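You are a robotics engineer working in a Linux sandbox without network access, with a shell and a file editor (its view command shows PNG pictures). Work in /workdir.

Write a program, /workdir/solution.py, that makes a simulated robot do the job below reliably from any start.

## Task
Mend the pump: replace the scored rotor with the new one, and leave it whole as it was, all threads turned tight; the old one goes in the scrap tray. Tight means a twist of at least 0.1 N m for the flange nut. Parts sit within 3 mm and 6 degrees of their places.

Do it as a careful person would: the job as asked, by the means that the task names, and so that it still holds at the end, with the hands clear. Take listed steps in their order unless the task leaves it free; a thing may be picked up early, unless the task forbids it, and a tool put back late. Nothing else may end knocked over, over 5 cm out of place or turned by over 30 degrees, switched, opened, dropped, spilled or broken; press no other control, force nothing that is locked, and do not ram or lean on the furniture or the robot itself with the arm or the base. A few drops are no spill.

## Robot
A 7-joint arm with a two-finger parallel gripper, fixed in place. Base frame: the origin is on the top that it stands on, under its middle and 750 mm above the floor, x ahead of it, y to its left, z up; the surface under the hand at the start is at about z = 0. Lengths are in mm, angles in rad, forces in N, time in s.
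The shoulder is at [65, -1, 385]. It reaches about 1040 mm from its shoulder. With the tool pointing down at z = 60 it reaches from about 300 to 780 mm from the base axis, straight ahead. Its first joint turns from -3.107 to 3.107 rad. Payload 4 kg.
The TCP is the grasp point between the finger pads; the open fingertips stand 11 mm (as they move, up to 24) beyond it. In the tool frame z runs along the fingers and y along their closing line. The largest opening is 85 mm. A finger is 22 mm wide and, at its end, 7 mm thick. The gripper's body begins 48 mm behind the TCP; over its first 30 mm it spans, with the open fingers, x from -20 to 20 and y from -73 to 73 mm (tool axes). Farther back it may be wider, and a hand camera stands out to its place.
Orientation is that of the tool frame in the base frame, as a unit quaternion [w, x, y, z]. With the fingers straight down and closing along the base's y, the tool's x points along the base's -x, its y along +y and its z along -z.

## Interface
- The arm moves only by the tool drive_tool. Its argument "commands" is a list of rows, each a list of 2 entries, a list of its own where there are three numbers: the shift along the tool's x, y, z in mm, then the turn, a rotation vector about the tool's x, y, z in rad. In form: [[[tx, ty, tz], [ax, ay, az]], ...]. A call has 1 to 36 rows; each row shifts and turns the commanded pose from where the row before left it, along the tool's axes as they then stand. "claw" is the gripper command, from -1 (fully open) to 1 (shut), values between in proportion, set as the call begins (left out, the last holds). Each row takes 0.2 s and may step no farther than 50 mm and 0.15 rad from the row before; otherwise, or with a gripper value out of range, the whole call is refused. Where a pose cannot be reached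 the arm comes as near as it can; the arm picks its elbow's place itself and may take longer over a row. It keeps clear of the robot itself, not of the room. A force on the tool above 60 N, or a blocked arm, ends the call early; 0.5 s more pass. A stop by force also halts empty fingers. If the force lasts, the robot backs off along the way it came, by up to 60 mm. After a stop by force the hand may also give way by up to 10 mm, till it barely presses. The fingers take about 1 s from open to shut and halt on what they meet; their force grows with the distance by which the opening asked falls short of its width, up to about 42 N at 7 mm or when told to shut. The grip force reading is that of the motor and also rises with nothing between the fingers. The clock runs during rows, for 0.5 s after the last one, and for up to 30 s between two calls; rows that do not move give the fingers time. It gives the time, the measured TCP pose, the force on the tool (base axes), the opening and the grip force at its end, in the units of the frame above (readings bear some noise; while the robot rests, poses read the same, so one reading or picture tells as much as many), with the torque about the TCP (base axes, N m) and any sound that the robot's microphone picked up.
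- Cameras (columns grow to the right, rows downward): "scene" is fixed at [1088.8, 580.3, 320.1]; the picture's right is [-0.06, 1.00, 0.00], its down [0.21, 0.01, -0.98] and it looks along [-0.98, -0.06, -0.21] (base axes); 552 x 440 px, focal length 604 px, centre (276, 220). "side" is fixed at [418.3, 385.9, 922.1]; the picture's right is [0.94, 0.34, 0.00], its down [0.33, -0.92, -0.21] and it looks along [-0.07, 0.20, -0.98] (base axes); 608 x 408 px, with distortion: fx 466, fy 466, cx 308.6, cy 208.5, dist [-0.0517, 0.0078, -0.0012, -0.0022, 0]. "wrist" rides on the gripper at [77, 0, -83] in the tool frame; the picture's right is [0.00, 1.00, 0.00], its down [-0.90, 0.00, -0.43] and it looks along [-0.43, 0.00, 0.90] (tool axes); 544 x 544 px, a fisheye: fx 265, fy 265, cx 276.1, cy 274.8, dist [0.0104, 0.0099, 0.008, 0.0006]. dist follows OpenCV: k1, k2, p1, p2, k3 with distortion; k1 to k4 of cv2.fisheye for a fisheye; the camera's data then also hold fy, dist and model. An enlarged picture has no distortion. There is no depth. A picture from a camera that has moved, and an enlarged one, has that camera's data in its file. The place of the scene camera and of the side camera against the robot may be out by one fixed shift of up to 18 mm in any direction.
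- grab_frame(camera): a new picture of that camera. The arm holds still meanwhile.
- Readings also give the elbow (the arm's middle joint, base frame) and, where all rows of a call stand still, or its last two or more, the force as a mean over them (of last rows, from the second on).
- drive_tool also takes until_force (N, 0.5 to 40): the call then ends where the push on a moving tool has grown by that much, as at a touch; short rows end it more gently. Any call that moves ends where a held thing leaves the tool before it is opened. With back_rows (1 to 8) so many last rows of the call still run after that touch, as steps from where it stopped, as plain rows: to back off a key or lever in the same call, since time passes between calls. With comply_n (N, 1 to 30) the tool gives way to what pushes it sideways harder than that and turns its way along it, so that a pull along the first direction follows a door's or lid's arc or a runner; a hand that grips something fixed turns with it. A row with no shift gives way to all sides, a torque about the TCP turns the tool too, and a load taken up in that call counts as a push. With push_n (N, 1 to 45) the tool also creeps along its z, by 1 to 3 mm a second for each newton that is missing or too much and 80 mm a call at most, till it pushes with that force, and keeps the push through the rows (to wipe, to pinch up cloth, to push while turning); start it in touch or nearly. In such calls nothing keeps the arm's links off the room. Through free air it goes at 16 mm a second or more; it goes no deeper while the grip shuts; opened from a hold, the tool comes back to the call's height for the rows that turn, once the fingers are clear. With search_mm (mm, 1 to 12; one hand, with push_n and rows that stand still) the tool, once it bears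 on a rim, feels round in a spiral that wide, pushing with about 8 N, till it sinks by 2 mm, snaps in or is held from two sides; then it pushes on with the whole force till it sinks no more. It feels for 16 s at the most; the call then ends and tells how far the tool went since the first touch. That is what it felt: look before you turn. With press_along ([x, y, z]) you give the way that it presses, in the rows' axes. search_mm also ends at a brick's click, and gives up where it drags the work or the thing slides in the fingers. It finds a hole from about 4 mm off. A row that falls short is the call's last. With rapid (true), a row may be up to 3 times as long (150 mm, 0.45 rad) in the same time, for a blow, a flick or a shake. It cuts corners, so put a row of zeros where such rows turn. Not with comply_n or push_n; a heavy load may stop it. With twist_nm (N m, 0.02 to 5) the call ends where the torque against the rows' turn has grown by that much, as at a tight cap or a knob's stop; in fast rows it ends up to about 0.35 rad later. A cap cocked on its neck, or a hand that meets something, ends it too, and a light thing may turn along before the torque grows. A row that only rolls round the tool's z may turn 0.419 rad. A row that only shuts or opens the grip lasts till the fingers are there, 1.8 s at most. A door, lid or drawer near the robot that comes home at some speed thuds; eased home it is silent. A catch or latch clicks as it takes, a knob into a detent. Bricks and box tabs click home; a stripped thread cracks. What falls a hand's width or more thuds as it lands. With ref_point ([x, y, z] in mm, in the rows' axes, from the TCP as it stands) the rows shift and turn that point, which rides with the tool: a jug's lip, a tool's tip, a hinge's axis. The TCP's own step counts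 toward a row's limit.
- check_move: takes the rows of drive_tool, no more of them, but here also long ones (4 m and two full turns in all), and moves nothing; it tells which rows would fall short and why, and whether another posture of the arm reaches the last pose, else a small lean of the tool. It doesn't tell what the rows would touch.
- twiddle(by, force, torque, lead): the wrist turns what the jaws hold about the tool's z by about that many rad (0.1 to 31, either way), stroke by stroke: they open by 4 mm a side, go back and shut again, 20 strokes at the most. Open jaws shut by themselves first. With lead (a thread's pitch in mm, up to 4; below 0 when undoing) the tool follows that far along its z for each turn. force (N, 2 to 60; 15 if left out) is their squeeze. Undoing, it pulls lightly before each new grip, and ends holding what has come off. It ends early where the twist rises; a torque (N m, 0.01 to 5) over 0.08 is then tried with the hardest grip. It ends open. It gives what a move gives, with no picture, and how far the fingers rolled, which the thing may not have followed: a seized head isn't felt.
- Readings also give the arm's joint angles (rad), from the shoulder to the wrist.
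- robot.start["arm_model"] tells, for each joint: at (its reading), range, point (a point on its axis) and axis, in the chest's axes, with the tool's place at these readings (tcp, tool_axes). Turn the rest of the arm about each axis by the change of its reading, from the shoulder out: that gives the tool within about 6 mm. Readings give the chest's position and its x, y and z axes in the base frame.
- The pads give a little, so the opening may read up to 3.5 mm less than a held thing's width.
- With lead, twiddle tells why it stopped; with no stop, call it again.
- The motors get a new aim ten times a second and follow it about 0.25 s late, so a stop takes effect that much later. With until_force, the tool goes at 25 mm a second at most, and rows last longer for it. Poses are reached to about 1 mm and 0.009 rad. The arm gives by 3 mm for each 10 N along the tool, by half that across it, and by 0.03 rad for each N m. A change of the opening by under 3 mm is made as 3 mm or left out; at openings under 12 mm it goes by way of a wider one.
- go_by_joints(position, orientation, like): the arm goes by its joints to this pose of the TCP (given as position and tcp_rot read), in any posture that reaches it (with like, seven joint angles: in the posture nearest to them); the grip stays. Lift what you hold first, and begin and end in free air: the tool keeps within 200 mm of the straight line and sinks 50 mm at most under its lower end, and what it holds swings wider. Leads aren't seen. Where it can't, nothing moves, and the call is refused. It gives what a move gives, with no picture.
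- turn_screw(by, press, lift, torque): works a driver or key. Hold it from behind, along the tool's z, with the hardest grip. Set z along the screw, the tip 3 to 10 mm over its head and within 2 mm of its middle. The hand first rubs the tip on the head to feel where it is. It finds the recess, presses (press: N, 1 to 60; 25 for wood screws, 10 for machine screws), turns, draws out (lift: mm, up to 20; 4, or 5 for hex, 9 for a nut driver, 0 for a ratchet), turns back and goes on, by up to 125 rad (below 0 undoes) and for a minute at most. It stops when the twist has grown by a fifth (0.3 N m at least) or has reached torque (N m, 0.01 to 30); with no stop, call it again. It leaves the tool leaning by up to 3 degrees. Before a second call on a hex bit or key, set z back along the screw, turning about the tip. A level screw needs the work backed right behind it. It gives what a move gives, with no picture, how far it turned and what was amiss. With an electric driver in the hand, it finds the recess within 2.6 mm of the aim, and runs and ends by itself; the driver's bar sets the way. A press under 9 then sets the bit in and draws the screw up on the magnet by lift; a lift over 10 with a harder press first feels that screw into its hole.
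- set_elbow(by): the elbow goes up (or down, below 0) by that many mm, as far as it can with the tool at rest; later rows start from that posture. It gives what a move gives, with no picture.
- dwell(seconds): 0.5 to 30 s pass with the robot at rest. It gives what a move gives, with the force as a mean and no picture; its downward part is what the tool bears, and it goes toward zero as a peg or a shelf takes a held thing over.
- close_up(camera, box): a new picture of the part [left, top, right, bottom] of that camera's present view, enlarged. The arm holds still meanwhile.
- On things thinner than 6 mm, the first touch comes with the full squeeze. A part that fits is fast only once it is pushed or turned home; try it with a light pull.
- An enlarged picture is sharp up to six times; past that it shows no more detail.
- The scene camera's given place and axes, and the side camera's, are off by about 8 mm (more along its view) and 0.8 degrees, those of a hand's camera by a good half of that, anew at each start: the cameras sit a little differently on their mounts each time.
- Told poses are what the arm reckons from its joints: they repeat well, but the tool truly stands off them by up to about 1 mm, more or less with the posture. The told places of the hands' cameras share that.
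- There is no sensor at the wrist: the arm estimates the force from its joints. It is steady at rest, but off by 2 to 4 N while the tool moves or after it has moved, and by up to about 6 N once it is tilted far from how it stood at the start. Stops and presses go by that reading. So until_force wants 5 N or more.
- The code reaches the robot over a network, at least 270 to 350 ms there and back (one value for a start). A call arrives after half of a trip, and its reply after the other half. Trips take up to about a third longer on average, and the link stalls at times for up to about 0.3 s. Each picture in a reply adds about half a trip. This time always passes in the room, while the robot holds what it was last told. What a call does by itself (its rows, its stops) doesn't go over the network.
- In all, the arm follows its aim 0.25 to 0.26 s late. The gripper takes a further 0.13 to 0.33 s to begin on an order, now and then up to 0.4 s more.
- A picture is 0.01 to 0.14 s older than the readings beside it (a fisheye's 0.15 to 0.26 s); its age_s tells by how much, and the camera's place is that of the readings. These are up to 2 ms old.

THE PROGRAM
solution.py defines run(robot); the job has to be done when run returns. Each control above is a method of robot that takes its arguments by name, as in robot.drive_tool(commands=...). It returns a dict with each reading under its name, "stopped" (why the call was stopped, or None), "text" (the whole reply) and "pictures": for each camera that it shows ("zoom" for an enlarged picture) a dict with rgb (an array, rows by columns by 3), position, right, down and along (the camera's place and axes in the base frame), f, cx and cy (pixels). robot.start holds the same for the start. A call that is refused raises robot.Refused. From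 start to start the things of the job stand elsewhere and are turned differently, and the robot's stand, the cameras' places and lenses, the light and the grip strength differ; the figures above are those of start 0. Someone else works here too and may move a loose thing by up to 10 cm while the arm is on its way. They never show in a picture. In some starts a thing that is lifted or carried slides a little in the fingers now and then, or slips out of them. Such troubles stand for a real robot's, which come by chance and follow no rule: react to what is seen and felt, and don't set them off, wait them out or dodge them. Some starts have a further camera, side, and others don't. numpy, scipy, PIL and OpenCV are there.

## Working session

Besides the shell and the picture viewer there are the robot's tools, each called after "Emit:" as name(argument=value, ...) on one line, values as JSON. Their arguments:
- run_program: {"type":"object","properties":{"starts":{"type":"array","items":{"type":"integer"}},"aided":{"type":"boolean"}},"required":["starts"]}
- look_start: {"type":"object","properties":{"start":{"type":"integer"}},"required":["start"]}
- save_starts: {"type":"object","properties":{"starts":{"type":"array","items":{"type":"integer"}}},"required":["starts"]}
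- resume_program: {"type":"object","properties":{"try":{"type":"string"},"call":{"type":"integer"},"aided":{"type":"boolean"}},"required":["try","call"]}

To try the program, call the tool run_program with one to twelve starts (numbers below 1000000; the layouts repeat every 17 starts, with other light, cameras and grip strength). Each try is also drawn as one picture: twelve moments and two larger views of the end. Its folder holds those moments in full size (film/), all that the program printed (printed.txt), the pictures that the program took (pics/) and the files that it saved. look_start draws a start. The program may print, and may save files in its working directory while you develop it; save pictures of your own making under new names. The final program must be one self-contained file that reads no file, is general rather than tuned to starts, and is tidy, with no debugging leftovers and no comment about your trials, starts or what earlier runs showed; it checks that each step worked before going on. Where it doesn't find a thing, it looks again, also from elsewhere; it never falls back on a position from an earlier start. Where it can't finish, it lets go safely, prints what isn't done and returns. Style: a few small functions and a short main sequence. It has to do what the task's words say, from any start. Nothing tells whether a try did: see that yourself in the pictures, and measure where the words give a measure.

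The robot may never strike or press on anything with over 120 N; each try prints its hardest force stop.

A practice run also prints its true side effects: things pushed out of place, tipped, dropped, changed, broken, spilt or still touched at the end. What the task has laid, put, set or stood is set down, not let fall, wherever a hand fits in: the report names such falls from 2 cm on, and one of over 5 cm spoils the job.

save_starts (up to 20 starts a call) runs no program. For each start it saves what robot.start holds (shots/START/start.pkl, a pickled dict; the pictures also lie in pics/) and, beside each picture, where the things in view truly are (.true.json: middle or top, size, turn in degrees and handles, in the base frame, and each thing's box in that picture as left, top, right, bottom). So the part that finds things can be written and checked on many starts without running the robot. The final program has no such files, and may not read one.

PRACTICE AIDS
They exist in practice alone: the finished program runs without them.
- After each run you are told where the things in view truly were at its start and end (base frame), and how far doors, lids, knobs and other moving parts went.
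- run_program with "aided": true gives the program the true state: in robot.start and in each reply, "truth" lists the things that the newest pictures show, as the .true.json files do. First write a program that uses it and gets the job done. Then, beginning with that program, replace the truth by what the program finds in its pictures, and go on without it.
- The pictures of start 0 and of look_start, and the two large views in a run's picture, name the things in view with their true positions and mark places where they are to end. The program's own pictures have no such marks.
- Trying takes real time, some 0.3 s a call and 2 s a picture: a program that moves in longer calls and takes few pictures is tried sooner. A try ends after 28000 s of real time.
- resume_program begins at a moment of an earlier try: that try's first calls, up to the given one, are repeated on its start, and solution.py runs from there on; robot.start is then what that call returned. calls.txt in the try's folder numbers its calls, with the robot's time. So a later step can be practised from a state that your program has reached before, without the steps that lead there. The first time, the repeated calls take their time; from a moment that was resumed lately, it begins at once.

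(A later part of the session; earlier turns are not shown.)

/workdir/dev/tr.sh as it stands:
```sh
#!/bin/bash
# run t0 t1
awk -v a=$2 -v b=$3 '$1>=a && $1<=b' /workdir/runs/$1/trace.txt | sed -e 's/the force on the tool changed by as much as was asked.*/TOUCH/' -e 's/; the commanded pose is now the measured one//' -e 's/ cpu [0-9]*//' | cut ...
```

```bash
cd /workdir; dev/tr.sh 028_start5 0 9999 220; echo; dev/tr.sh 029_start0 0 9999 200
```

```text
642   see nut 1 [0, 1] n 8 [-79.2 -95.6 -2.0 y59.9 t0.5] 0.88 call 183
642 DONE nut 1 call 183
650   see nut 2 [2, 3] n 8 None 0.00 call 189
658   see nut 2 [4, 5] n 74 [93.5 -5.7 10.0 y-103.7 t178.6] 0.73 call 195
682   see nut 2 [6, 7] n 8 [93.3 -6.4 11.0 y-163.8 t178.6] 0.84 call 202
684   plan [98.9 -8.3 31.7 y-13.8 t1.4] in part [5.2 3.0 -20.7 y-150.0 t180.0] call 204
696   shut 17.2 35.1 [-2.2, -0.4, 0.5] [99.6 -8.1 32.1 y-13.7 t1.2]
696  hold nut 2 [-6.5 -0.3 -21.1 y-150.1 t179.7] w 17.2 35.1 call 209
709    call 214 [28.2 -232.4 26.2 y-3.9 t66.2] F [0.3, -2.1, 2.7] w 17.2 34.8 stopped in row 10: TOUCH
724   see nut 2 [9, 10] n 74 [41.6 -232.7 8.0 y-8.1 t94.3] 0.73 call 223
746   see nut 2 [11, 12] n 8 [41.6 -232.6 8.0 y-58.9 t95.1] 0.84 call 229
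749   plan [55.8 -234.4 27.2 y-7.4 t0.0] in part [-1.4 20.3 12.6 y-86.0 t95.1] call 231
760   shut 12.8 35.1 [-2.0, -0.9, -0.4] [55.9 -233.9 26.8 y-7.7 t0.2]
760  hold nut 2 [-14.4 -0.6 -18.8 y-49.8 t95.0] w 12.8 35.1 call 236
772    call 241 [-24.3 -235.5 25.9 y-4.6 t65.9] F [1.0, -1.3, 3.3] w 12.8 35.0 stopped in row 10: TOUCH
788   see nut 2 [14, 15] n 74 [-12.0 -235.6 -1.1 y-34.7 t0.5] 0.77 call 250
811   see nut 2 [16, 17] n 8 [-12.1 -235.8 -0.7 y-34.8 t0.4] 0.86 call 256
811 DONE nut 2 call 256
811 !! The pump is mended.

1208   see new rotor [0, 1] n 6 None 0.00 call 466
1222   see new rotor [2, 3] n 77 [-179.6 16.4 66.7 y13.9 t112.1] 0.22 call 476
1222   see new rotor [2, 3] n 195 [-92.1 8.7 21.6 y0.9 t88.8] 0.32 call 476
1266   see new rotor [4, 5] n 6 None 0.00 call 486
1274   see new rotor [7] n 56 [-55.3 38.6 32.0 y-58.1 t97.7] 0.31 call 492
1278   see new rotor [8] n 56 [-217.9 4.3 46.7 y5.7 t103.8] 0.45 call 494
1283   see new rotor [9] n 56 [-130.7 91.7 28.5 y31.2 t104.3] 0.63 call 496
1295   see new rotor [10, 11] n 77 [-130.8 94.8 22.8 y54.0 t105.1] 0.56 call 503
1295   see new rotor [10, 11] n 195 [-130.8 94.8 22.8 y54.0 t105.1] 0.56 call 503
1333   see new rotor [12, 13] n 6 [-130.1 94.6 24.2 y27.9 t107.0] 0.65 call 509
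1338   see outer ring [14] n 7 [-2.9 0.3 35.0 y-51.3 t0.0] 0.83 call 512
1346   see new rotor [15, 16] n 77 [-130.8 94.6 23.1 y30.1 t105.2] 0.56 call 518
1346   see new rotor [15, 16] n 195 [-130.8 94.6 23.0 y30.1 t105.2] 0.56 call 518
1383   see new rotor [17, 18] n 6 [-130.1 94.7 24.1 y-98.6 t106.9] 0.67 call 524
1386   plan [-106.5 113.8 35.0 y47.4 t31.5] in part [2.3 20.6 24.8 y-96.3 t131.0] call 526
1398    call 530 [-106.1 102.4 55.8 y47.5 t31.8] F [-1.2, -0.2, 1.2] w 26.8 0.4 stopped in row 5: TOUCH
1398 !! new rotor: the fingers met something on the way down
1413   see new rotor [20, 21] n 77 [-128.4 97.3 22.9 y53.3 t105.4] 0.55 call 538
1413   see new rotor [20, 21] n 195 [-128.4 97.2 22.9 y29.2 t105.3] 0.54 call 538
1451   see new rotor [22, 23] n 6 [-128.6 97.2 23.0 y28.8 t105.3] 0.56 call 544
1456   see outer ring [24] n 7 [-3.0 0.3 35.0 y-51.3 t0.0] 0.81 call 547
1464   see new rotor [25, 26] n 77 [-128.3 97.1 23.2 y29.4 t105.2] 0.56 call 553
1464   see new rotor [25, 26] n 195 [-128.4 97.2 23.0 y53.1 t105.0] 0.54 call 553
1501   see new rotor [27, 28] n 6 [-128.6 97.4 23.5 y29.1 t105.0] 0.62 call 559
1504   plan [-104.0 122.7 36.2 y-130.1 t17.2] in part [-14.5 16.2 30.6 y131.9 t118.4] call 561
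1513    call 565 [-102.6 117.5 54.2 y-130.1 t17.0] F [-1.1, -0.2, 0.8] w 27.6 0.3 stopped in row 5: TOUCH
1513 !! new rotor: the fingers met something on the way down
1525   see new rotor [30, 31] n 77 [-128.1 97.2 23.0 y29.8 t105.2] 0.56 call 573
1525   see new rotor [30, 31] n 195 [-128.1 97.2 23.0 y29.8 t105.2] 0.56 call 573
1563   see new rotor [32, 33] n 6 [-127.6 97.3 24.2 y-98.6 t107.0] 0.68 call 579
1568   see outer ring [34] n 7 [-2.8 0.3 35.0 y0.1 t0.0] 0.82 call 582
1576   see new rotor [35, 36] n 77 [-128.2 97.4 22.8 y54.0 t105.3] 0.54 call 588
1576   see new rotor [35, 36] n 195 [-128.2 97.4 22.9 y54.0 t105.3] 0.55 call 588
1613   see new rotor [37, 38] n 6 [-127.6 97.3 24.3 y27.6 t107.0] 0.66 call 594
1616   plan [-109.5 124.9 36.6 y-124.5 t17.2] in part [-9.6 19.2 28.0 y116.7 t124.0] call 596
1628   shut 25.6 40.9 [-2.4, 0.2, 2.9] [-108.9 124.7 36.8 y-124.9 t17.3]
1629 !! new rotor: the fingers missed it
1641   see new rotor [40, 41] n 77 [-128.3 97.3 23.3 y30.8 t105.4] 0.53 call 610
1641   see new rotor [40, 41] n 195 [-128.2 97.0 23.8 y55.3 t104.9] 0.52 call 610
1678   see new rotor [42, 43] n 6 [-127.7 97.2 24.4 y-97.5 t106.9] 0.68 call 616
1683   see outer ring [44] n 7 [-3.2 0.3 35.0 y-51.4 t0.0] 0.78 call 619
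1691   see new rotor [45, 46] n 77 [-128.4 97.4 23.3 y54.9 t105.1] 0.55 call 625
1691   see new rotor [45, 46] n 195 [-128.4 97.4 23.3 y54.9 t105.1] 0.55 call 625
1729   see new rotor [47, 48] n 6 [-127.8 97.1 24.6 y28.9 t106.9] 0.67 call 631
1731   plan [-96.3 122.1 31.9 y-135.1 t31.5] in part [-19.4 9.8 34.5 y153.1 t109.9] call 633
1744   shut 13.9 41.5 [-0.8, 0.5, -1.1] [-95.8 122.9 32.5 y-135.1 t31.7]
1744  hold new rotor [40.8 0.5 -9.1 y170.2 t110.0] w 13.9 41.5 call 638
1760    call 643 [131.7 -279.6 36.8 y-6.8 t0.0] F [-1.2, 0.2, 1.1] w 13.9 42.2 stopped in row 12: TOUCH
1777   see new rotor [50, 51] n 77 [169.4 -297.8 26.2 y162.2 t107.0] 0.58 call 653
1777   see new rotor [50, 51] n 195 [169.4 -297.7 26.2 y162.3 t107.1] 0.58 call 653
1820   see new rotor [52, 53] n 6 [169.5 -297.8 26.0 y136.8 t107.1] 0.63 call 659
1826   see outer ring [54] n 7 [-3.0 0.2 35.0 y0.2 t0.0] 0.83 call 662
1838   see new rotor [55, 56] n 77 [169.7 -297.6 26.0 y135.7 t106.9] 0.53 call 668
1838   see new rotor [55, 56] n 195 [169.6 -297.7 26.3 y161.9 t107.2] 0.53 call 668
1881   see new rotor [57, 58] n 6 [169.4 -297.6 26.8 y161.3 t107.3] 0.64 call 674
1884   plan [130.9 -285.0 36.9 y-18.1 t0.0] in part [-21.6 0.8 35.7 y178.0 t107.3] call 676
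1896   shut 13.9 41.8 [-2.3, -0.1, 1.7] [130.3 -285.5 36.7 y-18.5 t0.1]
1896  hold new rotor [40.9 0.8 -9.9 y179.8 t107.3] w 13.9 41.8 call 681
1906    call 686 [77.9 -295.4 36.6 y-8.8 t0.2] F [-0.2, 1.3, 0.5] w 13.9 42.0 stopped in row 11: TOUCH
1920   see new rotor [60, 61] n 77 [116.3 -302.8 25.7 y143.3 t107.4] 0.67 call 695
1940   see new rotor [62, 63] n 6 [116.5 -302.2 24.2 y143.9 t107.0] 0.72 call 701
1946   see outer ring [64] n 7 [-3.0 0.3 35.0 y0.1 t0.0] 0.82 call 704
1957   see new rotor [65, 66] n 77 [116.4 -302.7 24.8 y170.8 t107.5] 0.69 call 710
1976   see new rotor [67, 68] n 6 [116.4 -302.3 24.5 y170.5 t107.0] 0.73 call 716
1979   plan [76.4 -295.6 34.7 y-9.4 t0.0] in part [-21.6 0.1 35.8 y179.7 t107.0] call 718
1991   shut 13.9 41.7 [-1.0, -0.1, 0.8] [76.2 -295.9 34.6 y-9.2 t0.1]
1991  hold new rotor [40.6 0.2 -10.2 y179.7 t106.9] w 13.9 41.7 call 723
2003    call 728 [-24.6 -302.5 34.5 y-11.6 t0.2] F [-1.4, 0.4, -0.8] w 13.9 41.7 stopped in row 11: TOUCH
2017   see new rotor [70, 71] n 77 [15.3 -311.1 24.6 y140.5 t107.5] 0.68 call 737
2038   see new rotor [72, 73] n 6 [15.3 -311.0 24.1 y15.3 t107.2] 0.74 call 743
2045   see outer ring [74] n 7 [-2.9 0.4 35.0 y-51.3 t0.0] 0.80 call 746
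2054   see new rotor [75, 76] n 77 [15.4 -311.4 24.8 y141.0 t107.3] 0.69 call 752
2076   see new rotor [77, 78] n 6 [15.3 -311.0 24.3 y141.5 t107.1] 0.74 call 758
2080   plan [-24.4 -302.4 34.4 y-12.2 t0.0] in part [-11.1 18.6 35.8 y120.8 t107.1] call 760
2092   shut 13.9 41.9 [-1.7, -0.4, 1.6] [-24.3 -302.4 34.0 y-12.2 t0.2]
2092  hold new rotor [40.6 0.0 -9.6 y153.6 t107.3] w 13.9 41.9 call 765
2104    call 770 [131.9 -297.7 34.2 y-8.7 t0.1] F [-1.9, 0.6, 1.3] w 13.9 41.3 stopped in row 12: TOUCH
2120   see new rotor [80, 81] n 77 [171.9 -304.4 25.9 y138.2 t106.5] 0.55 call 779
2120   see new rotor [80, 81] n 195 [171.9 -304.5 25.8 y170.9 t106.4] 0.57 call 779
2162   see new rotor [82, 83] n 6 [171.4 -304.6 27.2 y170.4 t107.1] 0.68 call 785
2168   see outer ring [84] n 7 [-2.9 0.3 35.0 y0.2 t0.0] 0.82 call 788
2182   see new rotor [85, 86] n 77 [171.9 -304.7 26.0 y171.4 t107.0] 0.61 call 795
2203   see new rotor [87, 88] n 6 [171.4 -305.0 27.6 y146.9 t106.6] 0.62 call 802
2206   plan [131.2 -298.6 38.0 y-9.0 t0.0] in part [-11.6 18.2 36.1 y122.6 t106.6] call 804
2218   shut 13.9 42.1 [-0.5, -0.2, 1.8] [131.3 -298.6 37.9 y-9.2 t0.2]
2218  hold new rotor [40.7 0.2 -10.2 y156.2 t106.7] w 13.9 42.1 call 809
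2228    call 814 [75.2 -298.7 37.9 y-9.2 t0.2] F [-0.9, -1.2, 0.3] w 13.9 42.2 stopped in row 10: TOUCH
2242   see new rotor [90, 91] n 77 [114.5 -304.6 24.7 y172.0 t107.4] 0.65 call 823
2257   see new rotor [92, 93] n 6 [114.6 -304.5 24.8 y172.1 t107.1] 0.73 call 829
2262   see outer ring [94] n 7 [-3.1 0.3 35.0 y0.1 t0.0] 0.81 call 832
2272   see new rotor [95, 96] n 77 [114.4 -304.6 24.8 y146.0 t107.4] 0.66 call 838
2286   see new rotor [97, 98] n 6 [114.5 -304.5 24.5 y145.1 t107.2] 0.73 call 844
2289   plan [74.2 -299.1 34.6 y-7.7 t0.0] in part [-10.8 18.8 35.8 y119.9 t107.2] call 846
2301   shut 13.9 41.6 [-1.7, -0.9, 1.4] [74.6 -298.8 34.8 y-8.0 t0.1]
2301  hold new rotor [40.3 -0.1 -10.2 y152.9 t107.3] w 13.9 41.6 call 851
2313    call 856 [-24.1 -302.3 35.0 y-11.3 t0.2] F [-1.3, -0.5, -1.0] w 13.9 41.8 stopped in row 12: TOUCH
2327   see new rotor [100, 101] n 77 [15.6 -311.3 25.3 y168.0 t107.3] 0.67 call 865
2341   see new rotor [102, 103] n 6 [15.6 -310.8 24.6 y141.7 t107.2] 0.73 call 871
2346   see outer ring [104] n 7 [-3.0 0.4 35.0 y0.1 t0.0] 0.80 call 874
2356   see new rotor [105, 106] n 77 [15.5 -311.3 25.3 y167.8 t107.4] 0.67 call 880
2370   see new rotor [107, 108] n 6 [15.8 -310.7 24.3 y141.5 t107.2] 0.74 call 886
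2373   plan [-23.9 -302.2 34.4 y-12.1 t0.0] in part [-11.1 18.6 35.8 y120.7 t107.2] call 888
2384   shut 13.9 42.2 [-1.6, 0.8, 0.5] [-23.7 -302.5 34.7 y-12.4 t0.2]
2384  hold new rotor [40.3 0.5 -10.4 y154.0 t107.3] w 13.9 42.2 call 893
2397    call 898 [132.3 -298.2 34.8 y-8.7 t0.2] F [-1.9, -0.5, 0.8] w 13.9 41.8 stopped in row 12: TOUCH
2413   see new rotor [110, 111] n 77 [172.0 -306.2 26.1 y171.4 t106.4] 0.60 call 907
2413   see new rotor [110, 111] n 195 [172.0 -306.2 26.1 y171.4 t106.4] 0.60 call 907
2455   see new rotor [112, 113] n 6 [171.9 -306.2 26.5 y145.7 t107.1] 0.56 call 913
2461   see outer ring [114] n 7 [-2.9 0.4 35.0 y-51.3 t0.0] 0.82 call 916
2475   see new rotor [115, 116] n 77 [172.0 -306.5 26.6 y145.6 t106.6] 0.55 call 923
2475   see new rotor [115, 116] n 195 [171.9 -306.6 26.7 y170.9 t106.9] 0.59 call 923
2519   see new rotor [117, 118] n 6 [171.9 -306.0 26.7 y170.3 t106.8] 0.59 call 930
2522   plan [131.7 -299.8 37.0 y-8.7 t0.0] in part [-21.6 1.3 36.0 y176.7 t106.8] call 932
2534   shut 13.9 41.8 [-1.0, -0.9, 1.0] [132.0 -299.8 36.9 y-8.6 t0.4]
2534  hold new rotor [40.3 -0.2 -10.2 y178.9 t106.8] w 13.9 41.8 call 937
2545    call 942 [75.4 -298.2 37.1 y-9.2 t0.2] F [-1.4, -0.7, 0.5] w 13.9 42.4 stopped in row 10: TOUCH
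2559   see new rotor [120, 121] n 77 [114.9 -305.2 24.6 y170.8 t107.4] 0.69 call 951
2574   see new rotor [122, 123] n 6 [114.8 -305.0 24.4 y143.5 t107.1] 0.72 call 957
2580   see outer ring [124] n 7 [-3.0 0.4 35.0 y0.1 t0.0] 0.82 call 960
2590   see new rotor [125, 126] n 77 [114.8 -305.1 24.8 y143.4 t107.4] 0.68 call 966
2604   see new rotor [127, 128] n 6 [114.8 -305.0 24.5 y143.7 t107.1] 0.74 call 972
2607   plan [74.8 -298.3 34.6 y-9.5 t0.0] in part [-10.9 18.7 35.8 y120.2 t107.1] call 974
2618   shut 13.9 41.9 [-0.2, 0.4, 1.1] [74.6 -298.4 34.9 y-9.6 t0.3]
2618  hold new rotor [40.7 0.1 -10.3 y152.9 t107.3] w 13.9 41.9 call 979
2630    call 984 [-24.7 -302.1 35.1 y-11.6 t0.3] F [-1.9, -0.3, -1.6] w 13.9 42.1 stopped in row 11: TOUCH
2644   see new rotor [130, 131] n 77 [15.7 -311.3 24.7 y167.9 t107.2] 0.68 call 993
2660   see new rotor [132, 133] n 6 [15.9 -310.8 23.9 y167.8 t107.2] 0.73 call 999
2666   see outer ring [134] n 7 [-3.0 0.4 35.0 y-51.2 t0.0] 0.80 call 1002
2675   see new rotor [135, 136] n 77 [15.7 -311.4 24.4 y140.7 t107.5] 0.67 call 1008
2690   see new rotor [137, 138] n 6 [16.0 -310.8 23.9 y141.1 t107.3] 0.73 call 1014
2693   plan [-23.6 -302.1 34.0 y-12.4 t0.0] in part [-11.0 18.6 35.7 y120.7 t107.3] call 1016
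2704   shut 13.9 42.0 [-1.6, -0.6, 1.1] [-23.9 -302.0 33.3 y-12.4 t0.3]
2704  hold new rotor [40.8 0.0 -9.4 y153.7 t107.2] w 13.9 42.0 call 1021
2717    call 1026 [134.7 -282.5 33.4 y-7.1 t0.2] F [-1.8, -0.3, 0.2] w 13.9 41.8 stopped in row 12: TOUCH
2732   see new rotor [140, 141] n 77 [174.2 -289.0 25.3 y147.8 t106.5] 0.57 call 1035
2732   see new rotor [140, 141] n 195 [174.2 -289.0 25.4 y147.7 t106.5] 0.58 call 1035
2775   see new rotor [142, 143] n 6 [173.7 -288.7 26.2 y144.8 t106.2] 0.63 call 1041
2781   see outer ring [144] n 7 [-3.0 0.4 35.0 y-51.3 t0.0] 0.80 call 1044
2794   see new rotor [145, 146] n 77 [174.2 -288.9 25.4 y147.8 t106.5] 0.55 call 1050
2794   see new rotor [145, 146] n 195 [174.2 -288.9 25.4 y147.8 t106.5] 0.55 call 1050
2836   see new rotor [147, 148] n 6 [173.9 -288.8 26.8 y142.9 t106.9] 0.61 call 1056
2838   plan [133.6 -283.6 37.0 y-7.3 t0.0] in part [-9.8 19.3 35.9 y116.8 t106.9] call 1058
2850   shut 13.9 41.9 [-2.3, -0.7, 0.3] [133.7 -283.2 36.8 y-7.0 t0.3]
2850  hold new rotor [40.6 -0.6 -10.1 y150.0 t106.7] w 13.9 41.9 call 1063
2862    call 1068 [79.2 -293.8 36.8 y-9.1 t0.4] F [-1.7, -0.6, 1.7] w 13.9 41.9 stopped in row 10: TOUCH
2877   see new rotor [150, 151] n 77 [119.2 -301.1 25.1 y143.6 t107.4] 0.67 call 1077
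2890   see new rotor [152, 153] n 6 [119.2 -300.8 24.4 y17.6 t107.1] 0.73 call 1083
2896   see outer ring [154] n 7 [-2.9 0.6 35.0 y-51.2 t0.0] 0.80 call 1086
2905   see new rotor [155, 156] n 77 [119.2 -300.9 25.0 y143.9 t107.3] 0.69 call 1092
2919   see new rotor [157, 158] n 6 [119.2 -300.5 24.2 y142.4 t107.1] 0.74 call 1098
2922   plan [79.2 -293.9 34.4 y-9.4 t0.0] in part [-10.4 18.9 35.8 y118.8 t107.1] call 1100
2934   shut 13.9 41.8 [-1.2, -1.2, 0.3] [79.4 -293.5 34.2 y-9.4 t0.1]
2934  hold new rotor [40.5 -0.4 -10.0 y151.8 t107.1] w 13.9 41.8 call 1105
2945    call 1110 [-24.4 -302.0 34.5 y-11.0 t0.2] F [-1.7, 0.6, -1.5] w 13.9 41.5 stopped in row 12: TOUCH
2959   see new rotor [160, 161] n 77 [15.5 -310.7 25.0 y141.7 t107.4] 0.67 call 1119
2974   see new rotor [162, 163] n 6 [15.5 -310.4 24.7 y141.3 t107.1] 0.75 call 1125
2979   see outer ring [164] n 7 [-3.0 0.3 35.0 y-51.3 t0.0] 0.79 call 1128
2989   see new rotor [165, 166] n 77 [15.5 -311.0 25.6 y141.3 t107.3] 0.68 call 1134
3003   see new rotor [167, 168] n 6 [15.5 -310.3 24.6 y142.0 t107.2] 0.74 call 1140
3006   plan [-24.2 -302.0 34.7 y-11.8 t0.0] in part [-11.1 18.6 35.8 y120.9 t107.2] call 1142
3018   shut 13.9 41.9 [-0.8, -1.4, 1.3] [-24.7 -301.8 34.3 y-11.7 t0.1]
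3018  hold new rotor [41.1 -0.2 -9.6 y153.5 t107.3] w 13.9 41.9 call 1147
3030    call 1152 [133.8 -299.7 34.5 y-8.7 t0.1] F [-1.0, -0.4, 0.5] w 13.9 41.9 stopped in row 12: TOUCH
3046   see new rotor [170, 171] n 77 [174.2 -307.5 25.6 y146.2 t106.6] 0.59 call 1161
3046   see new rotor [170, 171] n 195 [174.2 -307.5 25.6 y146.4 t106.6] 0.59 call 1161
3090   see new rotor [172, 173] n 6 [174.0 -306.9 26.7 y142.4 t106.8] 0.61 call 1168
3096   see outer ring [174] n 7 [-2.9 0.4 35.0 y0.1 t0.0] 0.81 call 1171
3108   see new rotor [175, 176] n 77 [174.1 -307.4 26.2 y145.6 t106.6] 0.64 call 1177
3130   see new rotor [177, 178] n 6 [173.8 -307.7 27.3 y19.5 t106.5] 0.61 call 1185
3133   plan [133.6 -301.2 37.8 y-9.2 t0.0] in part [10.0 19.2 36.1 y62.5 t106.5] call 1187
3145   shut 13.9 41.5 [-1.6, 0.4, -0.1] [133.5 -301.4 37.9 y-9.4 t0.2]
3145  hold new rotor [40.8 0.3 -10.6 y28.6 t106.5] w 13.9 41.5 call 1192
3155    call 1197 [74.3 -298.1 37.9 y-9.4 t0.1] F [-1.4, 1.2, -1.1] w 13.9 41.7 stopped in row 9: TOUCH
3169   see new rotor [180, 181] n 77 [114.7 -305.1 25.3 y171.9 t106.5] 0.61 call 1206
3184   see new rotor [182, 183] n 6 [114.7 -304.2 24.2 y171.6 t107.1] 0.73 call 1212
3189   see outer ring [184] n 7 [-3.0 0.3 35.0 y0.2 t0.0] 0.82 call 1215
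3199   see new rotor [185, 186] n 77 [114.5 -304.6 24.5 y145.5 t107.4] 0.68 call 1221
3213   see new rotor [187, 188] n 6 [114.7 -304.5 24.1 y145.2 t107.1] 0.73 call 1227
3215   plan [74.6 -298.5 34.3 y-8.5 t0.0] in part [-11.1 18.6 35.8 y120.7 t107.1] call 1229
3227   shut 13.9 42.1 [-0.7, -1.6, -1.0] [74.4 -298.6 33.9 y-8.7 t0.2]
3227  hold new rotor [40.7 0.3 -9.8 y154.1 t107.1] w 13.9 42.1 call 1234
3239    call 1239 [-24.4 -302.4 34.1 y-11.6 t0.2] F [-1.8, -0.4, -1.9] w 13.9 41.6 stopped in row 12: TOUCH
3253   see new rotor [190, 191] n 77 [15.2 -311.6 25.0 y140.8 t107.4] 0.67 call 1248
3267   see new rotor [192, 193] n 6 [15.2 -311.1 24.2 y141.4 t107.2] 0.75 call 1254
3273   see outer ring [194] n 7 [-3.0 0.4 35.0 y0.2 t0.0] 0.81 call 1257
3284   see new rotor [195, 196] n 77 [15.2 -311.5 25.0 y141.3 t107.5] 0.67 call 1264
3299   see new rotor [197, 198] n 6 [15.4 -310.9 24.0 y141.5 t107.2] 0.70 call 1270
3302   plan [-24.3 -302.5 34.1 y-11.9 t0.0] in part [-11.0 18.6 35.8 y120.6 t107.2] call 1272
3314   shut 13.9 41.6 [-1.2, -0.6, -0.4] [-24.3 -302.8 34.2 y-12.1 t0.1]
3314  hold new rotor [40.5 0.4 -10.2 y153.6 t107.2] w 13.9 41.6 call 1277
3326    call 1282 [131.8 -298.0 34.3 y-8.5 t0.0] F [-1.2, -1.5, -0.9] w 13.9 41.7 stopped in row 12: TOUCH
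3342   see new rotor [200, 201] n 77 [172.2 -305.0 26.3 y146.5 t106.6] 0.57 call 1291
3342   see new rotor [200, 201] n 195 [172.2 -305.0 26.4 y171.7 t106.8] 0.58 call 1291
3384   see new rotor [202, 203] n 6 [171.9 -304.8 26.7 y170.7 t106.9] 0.58 call 1297
3390   see outer ring [204] n 7 [-3.1 0.3 35.0 y0.1 t0.0] 0.82 call 1300
3406   see new rotor [205, 206] n 77 [172.2 -305.1 25.7 y171.7 t106.8] 0.63 call 1308
3425   see new rotor [207, 208] n 6 [171.8 -305.5 27.5 y146.8 t106.4] 0.68 call 1314
3427   plan [131.5 -299.1 38.0 y-9.0 t0.0] in part [-11.5 18.3 36.1 y122.2 t106.4] call 1316
3440   shut 13.9 41.8 [-1.3, -0.4, -0.4] [131.2 -298.9 38.0 y-9.1 t0.3]
3440  hold new rotor [41.1 -0.1 -10.5 y156.0 t106.4] w 13.9 41.8 call 1321
3450    call 1326 [77.1 -294.8 37.9 y-9.1 t0.2] F [-1.3, -0.8, -0.6] w 13.9 41.6 stopped in row 10: TOUCH
3464   see new rotor [210, 211] n 77 [117.8 -301.6 25.0 y144.8 t107.2] 0.67 call 1335
3478   see new rotor [212, 213] n 6 [117.8 -300.9 23.9 y18.7 t107.1] 0.73 call 1341
3484   see outer ring [214] n 7 [-2.9 0.4 35.0 y0.2 t0.0] 0.81 call 1344
3493   see new rotor [215, 216] n 77 [117.7 -301.0 24.2 y171.6 t107.3] 0.66 call 1350
3507   see new rotor [217, 218] n 6 [117.6 -301.3 24.3 y171.6 t107.1] 0.72 call 1356
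3510   plan [77.5 -295.4 34.5 y-8.3 t0.0] in part [-21.6 0.1 35.8 y179.6 t107.1] call 1358
3522   shut 13.9 41.7 [-1.1, 0.4, 0.4] [77.9 -295.2 34.3 y-8.3 t0.1]
3522  hold new rotor [40.2 -0.3 -10.0 y180.0 t107.1] w 13.9 41.7 call 1363
3534    call 1368 [-24.4 -302.9 34.4 y-11.5 t0.2] F [-1.5, 0.4, -2.8] w 13.9 42.2 stopped in row 12: TOUCH
3548   see new rotor [220, 221] n 77 [15.9 -311.4 24.8 y168.4 t107.4] 0.68 call 1377
3562   see new rotor [222, 223] n 6 [15.9 -311.1 24.4 y168.4 t107.0] 0.73 call 1383
3567   see outer ring [224] n 7 [-3.0 0.4 35.0 y-51.3 t0.0] 0.82 call 1386
3577   see new rotor [225, 226] n 77 [15.8 -311.5 25.2 y141.6 t107.4] 0.66 call 1392
3591   see new rotor [227, 228] n 6 [15.9 -311.5 25.0 y15.0 t107.1] 0.74 call 1398
3593   plan [-23.9 -303.3 35.1 y-11.7 t0.0] in part [10.9 18.7 35.8 y59.7 t107.1] call 1400
3605   shut 13.9 41.9 [-1.8, 0.3, 0.0] [-23.4 -303.5 35.5 y-11.7 t0.2]
3605  hold new rotor [40.1 0.1 -10.6 y26.7 t107.0] w 13.9 41.9 call 1405
3617    call 1410 [134.9 -300.7 35.5 y-8.7 t0.2] F [-1.9, 0.5, -0.1] w 13.9 41.7 stopped in row 12: TOUCH
3634   see new rotor [230, 231] n 77 [175.1 -308.3 25.8 y171.1 t106.4] 0.60 call 1420
3634   see new rotor [230, 231] n 195 [175.1 -308.3 25.8 y171.1 t106.4] 0.60 call 1420
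3676   see new rotor [232, 233] n 6 [174.7 -308.4 25.0 y145.3 t107.1] 0.64 call 1427
3684   see outer ring [234] n 7 [-3.1 0.4 35.0 y0.2 t0.0] 0.80 call 1431
3697   see new rotor [235, 236] n 77 [174.9 -308.4 26.2 y170.9 t106.8] 0.57 call 1437
3697   see new rotor [235, 236] n 195 [174.9 -308.4 26.2 y170.9 t106.8] 0.57 call 1437
3739   see new rotor [237, 238] n 6 [174.8 -307.8 26.5 y170.1 t107.0] 0.59 call 1443
3742   plan [134.7 -301.5 36.7 y-9.0 t0.0] in part [-21.6 1.2 35.9 y176.9 t107.0] call 1445
3754   shut 13.9 41.5 [-1.5, 0.1, -0.5] [134.7 -301.8 36.7 y-8.9 t0.1]
3754  hold new rotor [40.5 0.2 -10.2 y179.1 t106.8] w 13.9 41.5 call 1450
3765    call 1455 [75.6 -298.6 36.5 y-9.4 t0.2] F [-2.0, -0.7, -0.4] w 13.9 42.3 stopped in row 11: TOUCH
3779   see new rotor [240, 241] n 77 [114.0 -305.9 25.2 y143.6 t107.3] 0.70 call 1464
3792   see new rotor [242, 243] n 6 [114.0 -305.1 23.6 y143.9 t107.2] 0.73 call 1470
3798   see outer ring [244] n 7 [-3.2 0.5 35.0 y-51.3 t0.0] 0.81 call 1473
3808   see new rotor [245, 246] n 77 [113.9 -306.0 25.4 y143.3 t107.4] 0.68 call 1479
3822   see new rotor [247, 248] n 6 [114.1 -305.5 24.7 y144.2 t107.1] 0.72 call 1485
3825   plan [74.0 -298.8 34.8 y-9.5 t0.0] in part [-11.0 18.6 35.8 y120.7 t107.1] call 1487
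3837   shut 13.9 41.6 [-2.3, 0.8, 0.2] [73.7 -298.9 35.0 y-9.2 t0.1]
3837  hold new rotor [40.9 -0.0 -10.3 y153.4 t107.1] w 13.9 41.6 call 1492
3848    call 1497 [-24.9 -302.9 35.2 y-11.2 t0.1] F [-2.3, 0.4, -1.4] w 13.9 41.5 stopped in row 11: TOUCH
3850 !! Stopped, as the new rotor did not get to its place. Not done: fit new rotor.
```

```bash
cd /workdir; ls; ls dev; wc -l src/*; cat src/a_geometry.py src/b_parts.py
```

```text
dev
pics
runs
shots
solution.py
src
start0
L.py
a.png
aided1.py
b.png
bench.py
bench2.py
bench3.py
build.py
c.png
core.py
debug.py
drop.py
heldlog.py
lib0.py
m_scene0.png
m_scene1.png
m_side0.png
m_side1.png
m_wrist0.png
m_wrist1.png
mkresume.py
mont.py
mounts.pkl
replay.py
resume.py
show.py
sub.py
t1.py
t10.py
t11.py
t12.py
t2.py
t3.py
t4.py
t5.py
t6.py
t7.py
t8.py
t9.py
tr.sh
u1.py
u2.py
u3.py
u4.py
u5.py
v0.py
  158 src/a_geometry.py
   67 src/b_parts.py
  232 src/c_vision.py
  134 src/d_hand.py
  162 src/e_bench.py
  353 src/f_job.py
 1106 total
"""Mend the pump: swap the scored rotor for the new one, guided by the hand camera.

Lengths are in mm and poses are 4 x 4 matrices in the base frame. A part's origin is the middle
of its foot and its z axis points up. Parts are found by fitting their edges to pictures.
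"""
from collections import namedtuple

import cv2
import numpy as np
from numpy.lib.stride_tricks import sliding_window_view
from numpy.linalg import inv, norm
from scipy.optimize import least_squares
from scipy.spatial import KDTree
from scipy.spatial.transform import Rotation

UP = np.array([0.0, 0.0, 1.0])


# ---------------------------------------------------------------- geometry

def pose(place=(0, 0, 0), turn=(0, 0, 0)):
    """The pose with this origin and this rotation vector."""
    matrix = np.eye(4)
    matrix[:3, :3], matrix[:3, 3] = cv2.Rodrigues(np.array(turn, float))[0], place
    return matrix


def shift(x=0.0, y=0.0, z=0.0):
    return pose((x, y, z))


def spin(angle):
    return pose(turn=(0, 0, angle))


def tip(angle):
    return pose(turn=(0, angle, 0))


def apply(matrix, points):
    return np.asarray(points) @ matrix[:3, :3].T + matrix[:3, 3]


def turn_of(matrix):
    return Rotation.from_matrix(matrix[:3, :3]).as_rotvec()


def wrap(angle, folds=1):
    """The smallest angle that looks the same on a thing with so many like sides."""
    return ((angle * folds + np.pi) % (2 * np.pi) - np.pi) / folds


def yaw_of(matrix):
    """The direction in which the x axis points, taken from the y axis so that a lean is ignored."""
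    return np.arctan2(-matrix[0, 1], matrix[1, 1])


def tilt_of(matrix):
    return np.arccos(np.clip(matrix[2, 2], -1, 1))


def apart(a, b):
    """The level distance between two poses."""
    return norm(a[:2, 3] - b[:2, 3])


def unit(vectors):
    return vectors / norm(vectors, axis=-1, keepdims=True)


# ---------------------------------------------------------------- shapes

def circle(radius, x=0.0, y=0.0, corners=48):
    angles = np.linspace(0, 2 * np.pi, corners, endpoint=False)
    return np.c_[x + radius * np.cos(angles), y + radius * np.sin(angles)]


def hull(*outlines):
    return cv2.convexHull(np.vstack(outlines).astype(np.float32))[:, 0].astype(float)


def slab(x, y, radius):
    """A rectangle with these half sides and round corners."""
    return hull(*(circle(radius, i * (x - radius), j * (y - radius), 16)
                  for i in (-1, 1) for j in (-1, 1)))


def inset(outline, by):
    sides = unit(np.roll(outline, -1, 0) - outline)
    before = np.roll(sides, 1, 0)
    mitre = (sides + before) / (1 + (sides * before).sum(1))[:, None]
    return outline + by * mitre[:, ::-1] * [-1, 1]


def trace(outline, z, spacing):
    """Evenly spaced points on a level outline, each followed by the line's direction."""
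    sides = np.roll(outline, -1, 0) - outline
    ends = np.cumsum(norm(sides, axis=1))
    along = np.arange(spacing / 2, ends[-1], spacing)
    side = np.searchsorted(ends, along)
    ways = unit(sides)[side]
    points = (outline + sides)[side] - ways * (ends[side] - along)[:, None]
    return np.c_[points, np.full(len(side), z), ways, np.zeros(len(side))]


class Shape:
    """Prisms (outline, foot, top, chamfer) and lines (outline, z), with so many like sides."""

    def __init__(self, folds, prisms, lines=()):
        self.folds, self.prisms = folds, prisms
        self.radius = max(norm(prism[0], axis=1).max() for prism in prisms)
        self.height = max(prism[2] for prism in prisms)
        self.size = np.hypot(self.radius, self.height / 2)
        self.spacing = self.radius ** 0.6 / 5
        lines = list(lines)
        for outline, foot, top, chamfer in prisms:
            lines += [(outline, foot), (outline, top - chamfer)]
            lines += [(inset(outline, chamfer), top)] if chamfer else []
        self.rims = np.vstack([trace(outline, z, self.spacing) for outline, z in lines])
        self.corner = np.array([-self.radius, -self.radius, 0]) - 1
        self.solid = np.zeros([int(4 * self.radius) + 5] * 2 + [int(2 * self.height) + 5], bool)
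        for outline, foot, top, chamfer in prisms:
            face = np.zeros(self.solid.shape[:2], np.uint8)
            cells = 2 * (inset(outline, 0.6) - self.corner[:2])
            cv2.fillPoly(face, [np.round(cells[:, ::-1]).astype(np.int32)], 1)
            self.solid[face > 0, int(2 * foot) + 3:int(2 * top) + 2] = True

    def contains(self, points):
        cells = np.clip(2 * (points - self.corner) + 0.5, 0, np.array(self.solid.shape) - 1)
        return self.solid[tuple(np.moveaxis(cells.astype(int), -1, 0))]

    def edges(self, eye):
        """The points, with their directions, on the edges that are seen from this place."""
        found = [self.rims]
        for outline, foot, top, chamfer in self.prisms:
            sides = unit(np.roll(outline, -1, 0) - outline)
            faces = (sides[:, ::-1] * [1, -1] * (eye[:2] - outline)).sum(1) > 0
            sharp = (sides * np.roll(sides, 1, 0)).sum(1) < 0.7
            corners = outline[(faces != np.roll(faces, 1)) | (faces & sharp)]
            levels = np.arange(foot + self.spacing / 2, top - chamfer, self.spacing)
            found += [[*corner, z, *UP] for corner in corners for z in levels]
        edges = np.vstack(found)
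        steps = 1 + 1.6 * self.size * np.linspace(0, 1, 30)[:, None, None] ** 1.6
        edges = edges[~self.contains(edges[:, :3] + steps * unit(eye - edges[:, :3])).any(0)]
        return edges[:, :3], edges[:, 3:]

    def footing(self, where):
        """The point under the shape's middle at the height of its lowest edge."""
        lowest = apply(where, self.rims[:, :3])[:, 2].min()
        return np.r_[apply(where, UP * self.height / 2)[:2], lowest]

    def turns(self, tilts):
        """Rotations with these tilts that stand for all others to about a quarter of a radian."""
        spins = np.arange(0, 2 * np.pi / self.folds, 0.13 * self.size / self.radius)
        return [spin(way) @ tip(tilt) @ spin(angle) for tilt in tilts for angle in spins
                for way in np.linspace(0, 2 * np.pi, int(1 + 25 * np.sin(tilt)), endpoint=False)]


def polar(radius_at, corners):
    angles = np.linspace(0, 2 * np.pi, corners, endpoint=False)
    return radius_at(angles)[:, None] * circle(1, corners=corners)


def lobes(angle):
    return 18.5 - 2.9 * np.cos(6 * angle) + 0.3 * np.cos(12 * angle) + 0.15 * np.cos(18 * angle)


def teeth(angle, wider=0.0):
    """The ring's inside: seven round teeth, one of them on the x axis."""
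    off = wrap(angle, 7)
    half_chord = np.sqrt(np.maximum((7.1 - wider) ** 2 - (26.1 * np.sin(off)) ** 2, 0))
    return np.where(half_chord > 0, 26.1 * np.cos(off) - half_chord, np.inf).clip(0, 25.25 + wider)


def nut_prisms(x=0.0, z=0.0):
    hexagon = circle(7.47, corners=6)[:, ::-1] * [-1, 1]
    return [(circle(8.6, x), z, z + 1.4, 0), (hexagon + [x, 0], z + 2.5, z + 11, 0.5)]


STUDS = (-50, 50)
ROTOR_SEAT, CAVITY_FLOOR, BODY_TOP, COVER_TOP, STUD_TOP, TRAY_FLOOR = 13, 21, 36, 45, 53.5, 4
PITCH, NUT_HANG = 1.25, 28.3

LOZENGE = hull(circle(39.9, corners=96), *(circle(13, x) for x in STUDS))
PLATE = (slab(84, 48, 1), 0, 5, 0.7)
NUT = Shape(6, nut_prisms(), [(circle(4.4), 11), (circle(3.8), 10.5), (circle(4.4), 0)])
COVER = Shape(2, [(LOZENGE, 0, 9, 0.8), (circle(16), 10.7, 24.8, 1)],
              [(circle(11.9), 24.8), (circle(7.25), 24.8), (circle(7.25), 0)]
              + [(circle(4.8, x), z) for x in STUDS for z in (0, 9)])
ROTOR = Shape(6, [(circle(6.4), 0, 8, 0), (polar(lobes, 120), 8.6, 22.2, 0.6), (circle(7), 22.2, 65.2, 0)])
RING = Shape(7, [(circle(30.7), 0, 1, 0)],
             [(polar(teeth, 210), 0.2), (polar(lambda angle: teeth(angle, 0.8), 210), 1)])
BODY = Shape(2, [PLATE, (LOZENGE, 5, BODY_TOP, 0)] + [(circle(4, x), BODY_TOP, STUD_TOP, 0.8) for x in STUDS])
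PUMP = Shape(2, [PLATE, (LOZENGE, 5, COVER_TOP, 0.8), (circle(16), 46.7, 60.8, 1), (circle(7), 61, 78.2, 0)]
             + [prism for x in STUDS for prism in nut_prisms(x, COVER_TOP)], [(circle(11.9), 60.8)])
TRAY = Shape(2, [(slab(60, 65, 10), 0, 31, 0)])

# Colours, as bounds on green / red and on blue / green.
BRASS, BROWN = ((0.66, 0), (1.1, 0.64)), ((0.33, 0), (0.66, 0.76))
STEEL, STEEL_OR_BLUE = ((0.83, 0.78), (1.17, 1.17)), ((0.83, 0.78), (9, 9))
RED = ((0, 0.7), (0.55, 9))

# How far a fit may shift and turn a guess.
LOOSE, LEVEL = (5, 5, 5, 0.1, 0.1, 0.2), (5, 5, 1e-3, 1e-5, 1e-5, 0.2)


class Part:
    """A thing to be found, and its pose as last seen.

    The fingers close to its width and reach down to its shoulder. On a flat top it comes to rest
    at one of its tilts; against other things it may lie at any tilt short of its tumble.
    """

    def __init__(self, name, shape, colour, width=0.0, shoulder=0.0, tilts=(0,), tumble=0.0, play=LOOSE):
        self.name, self.shape, self.colour, self.play = name, shape, colour, play
        self.width, self.shoulder, self.tilts, self.tumble = width, shoulder, tilts, tumble
        self.where = None

    def middle(self):
        return apply(self.where, UP * self.shape.height / 2)

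    def footing(self):
        return self.shape.footing(self.where)
```

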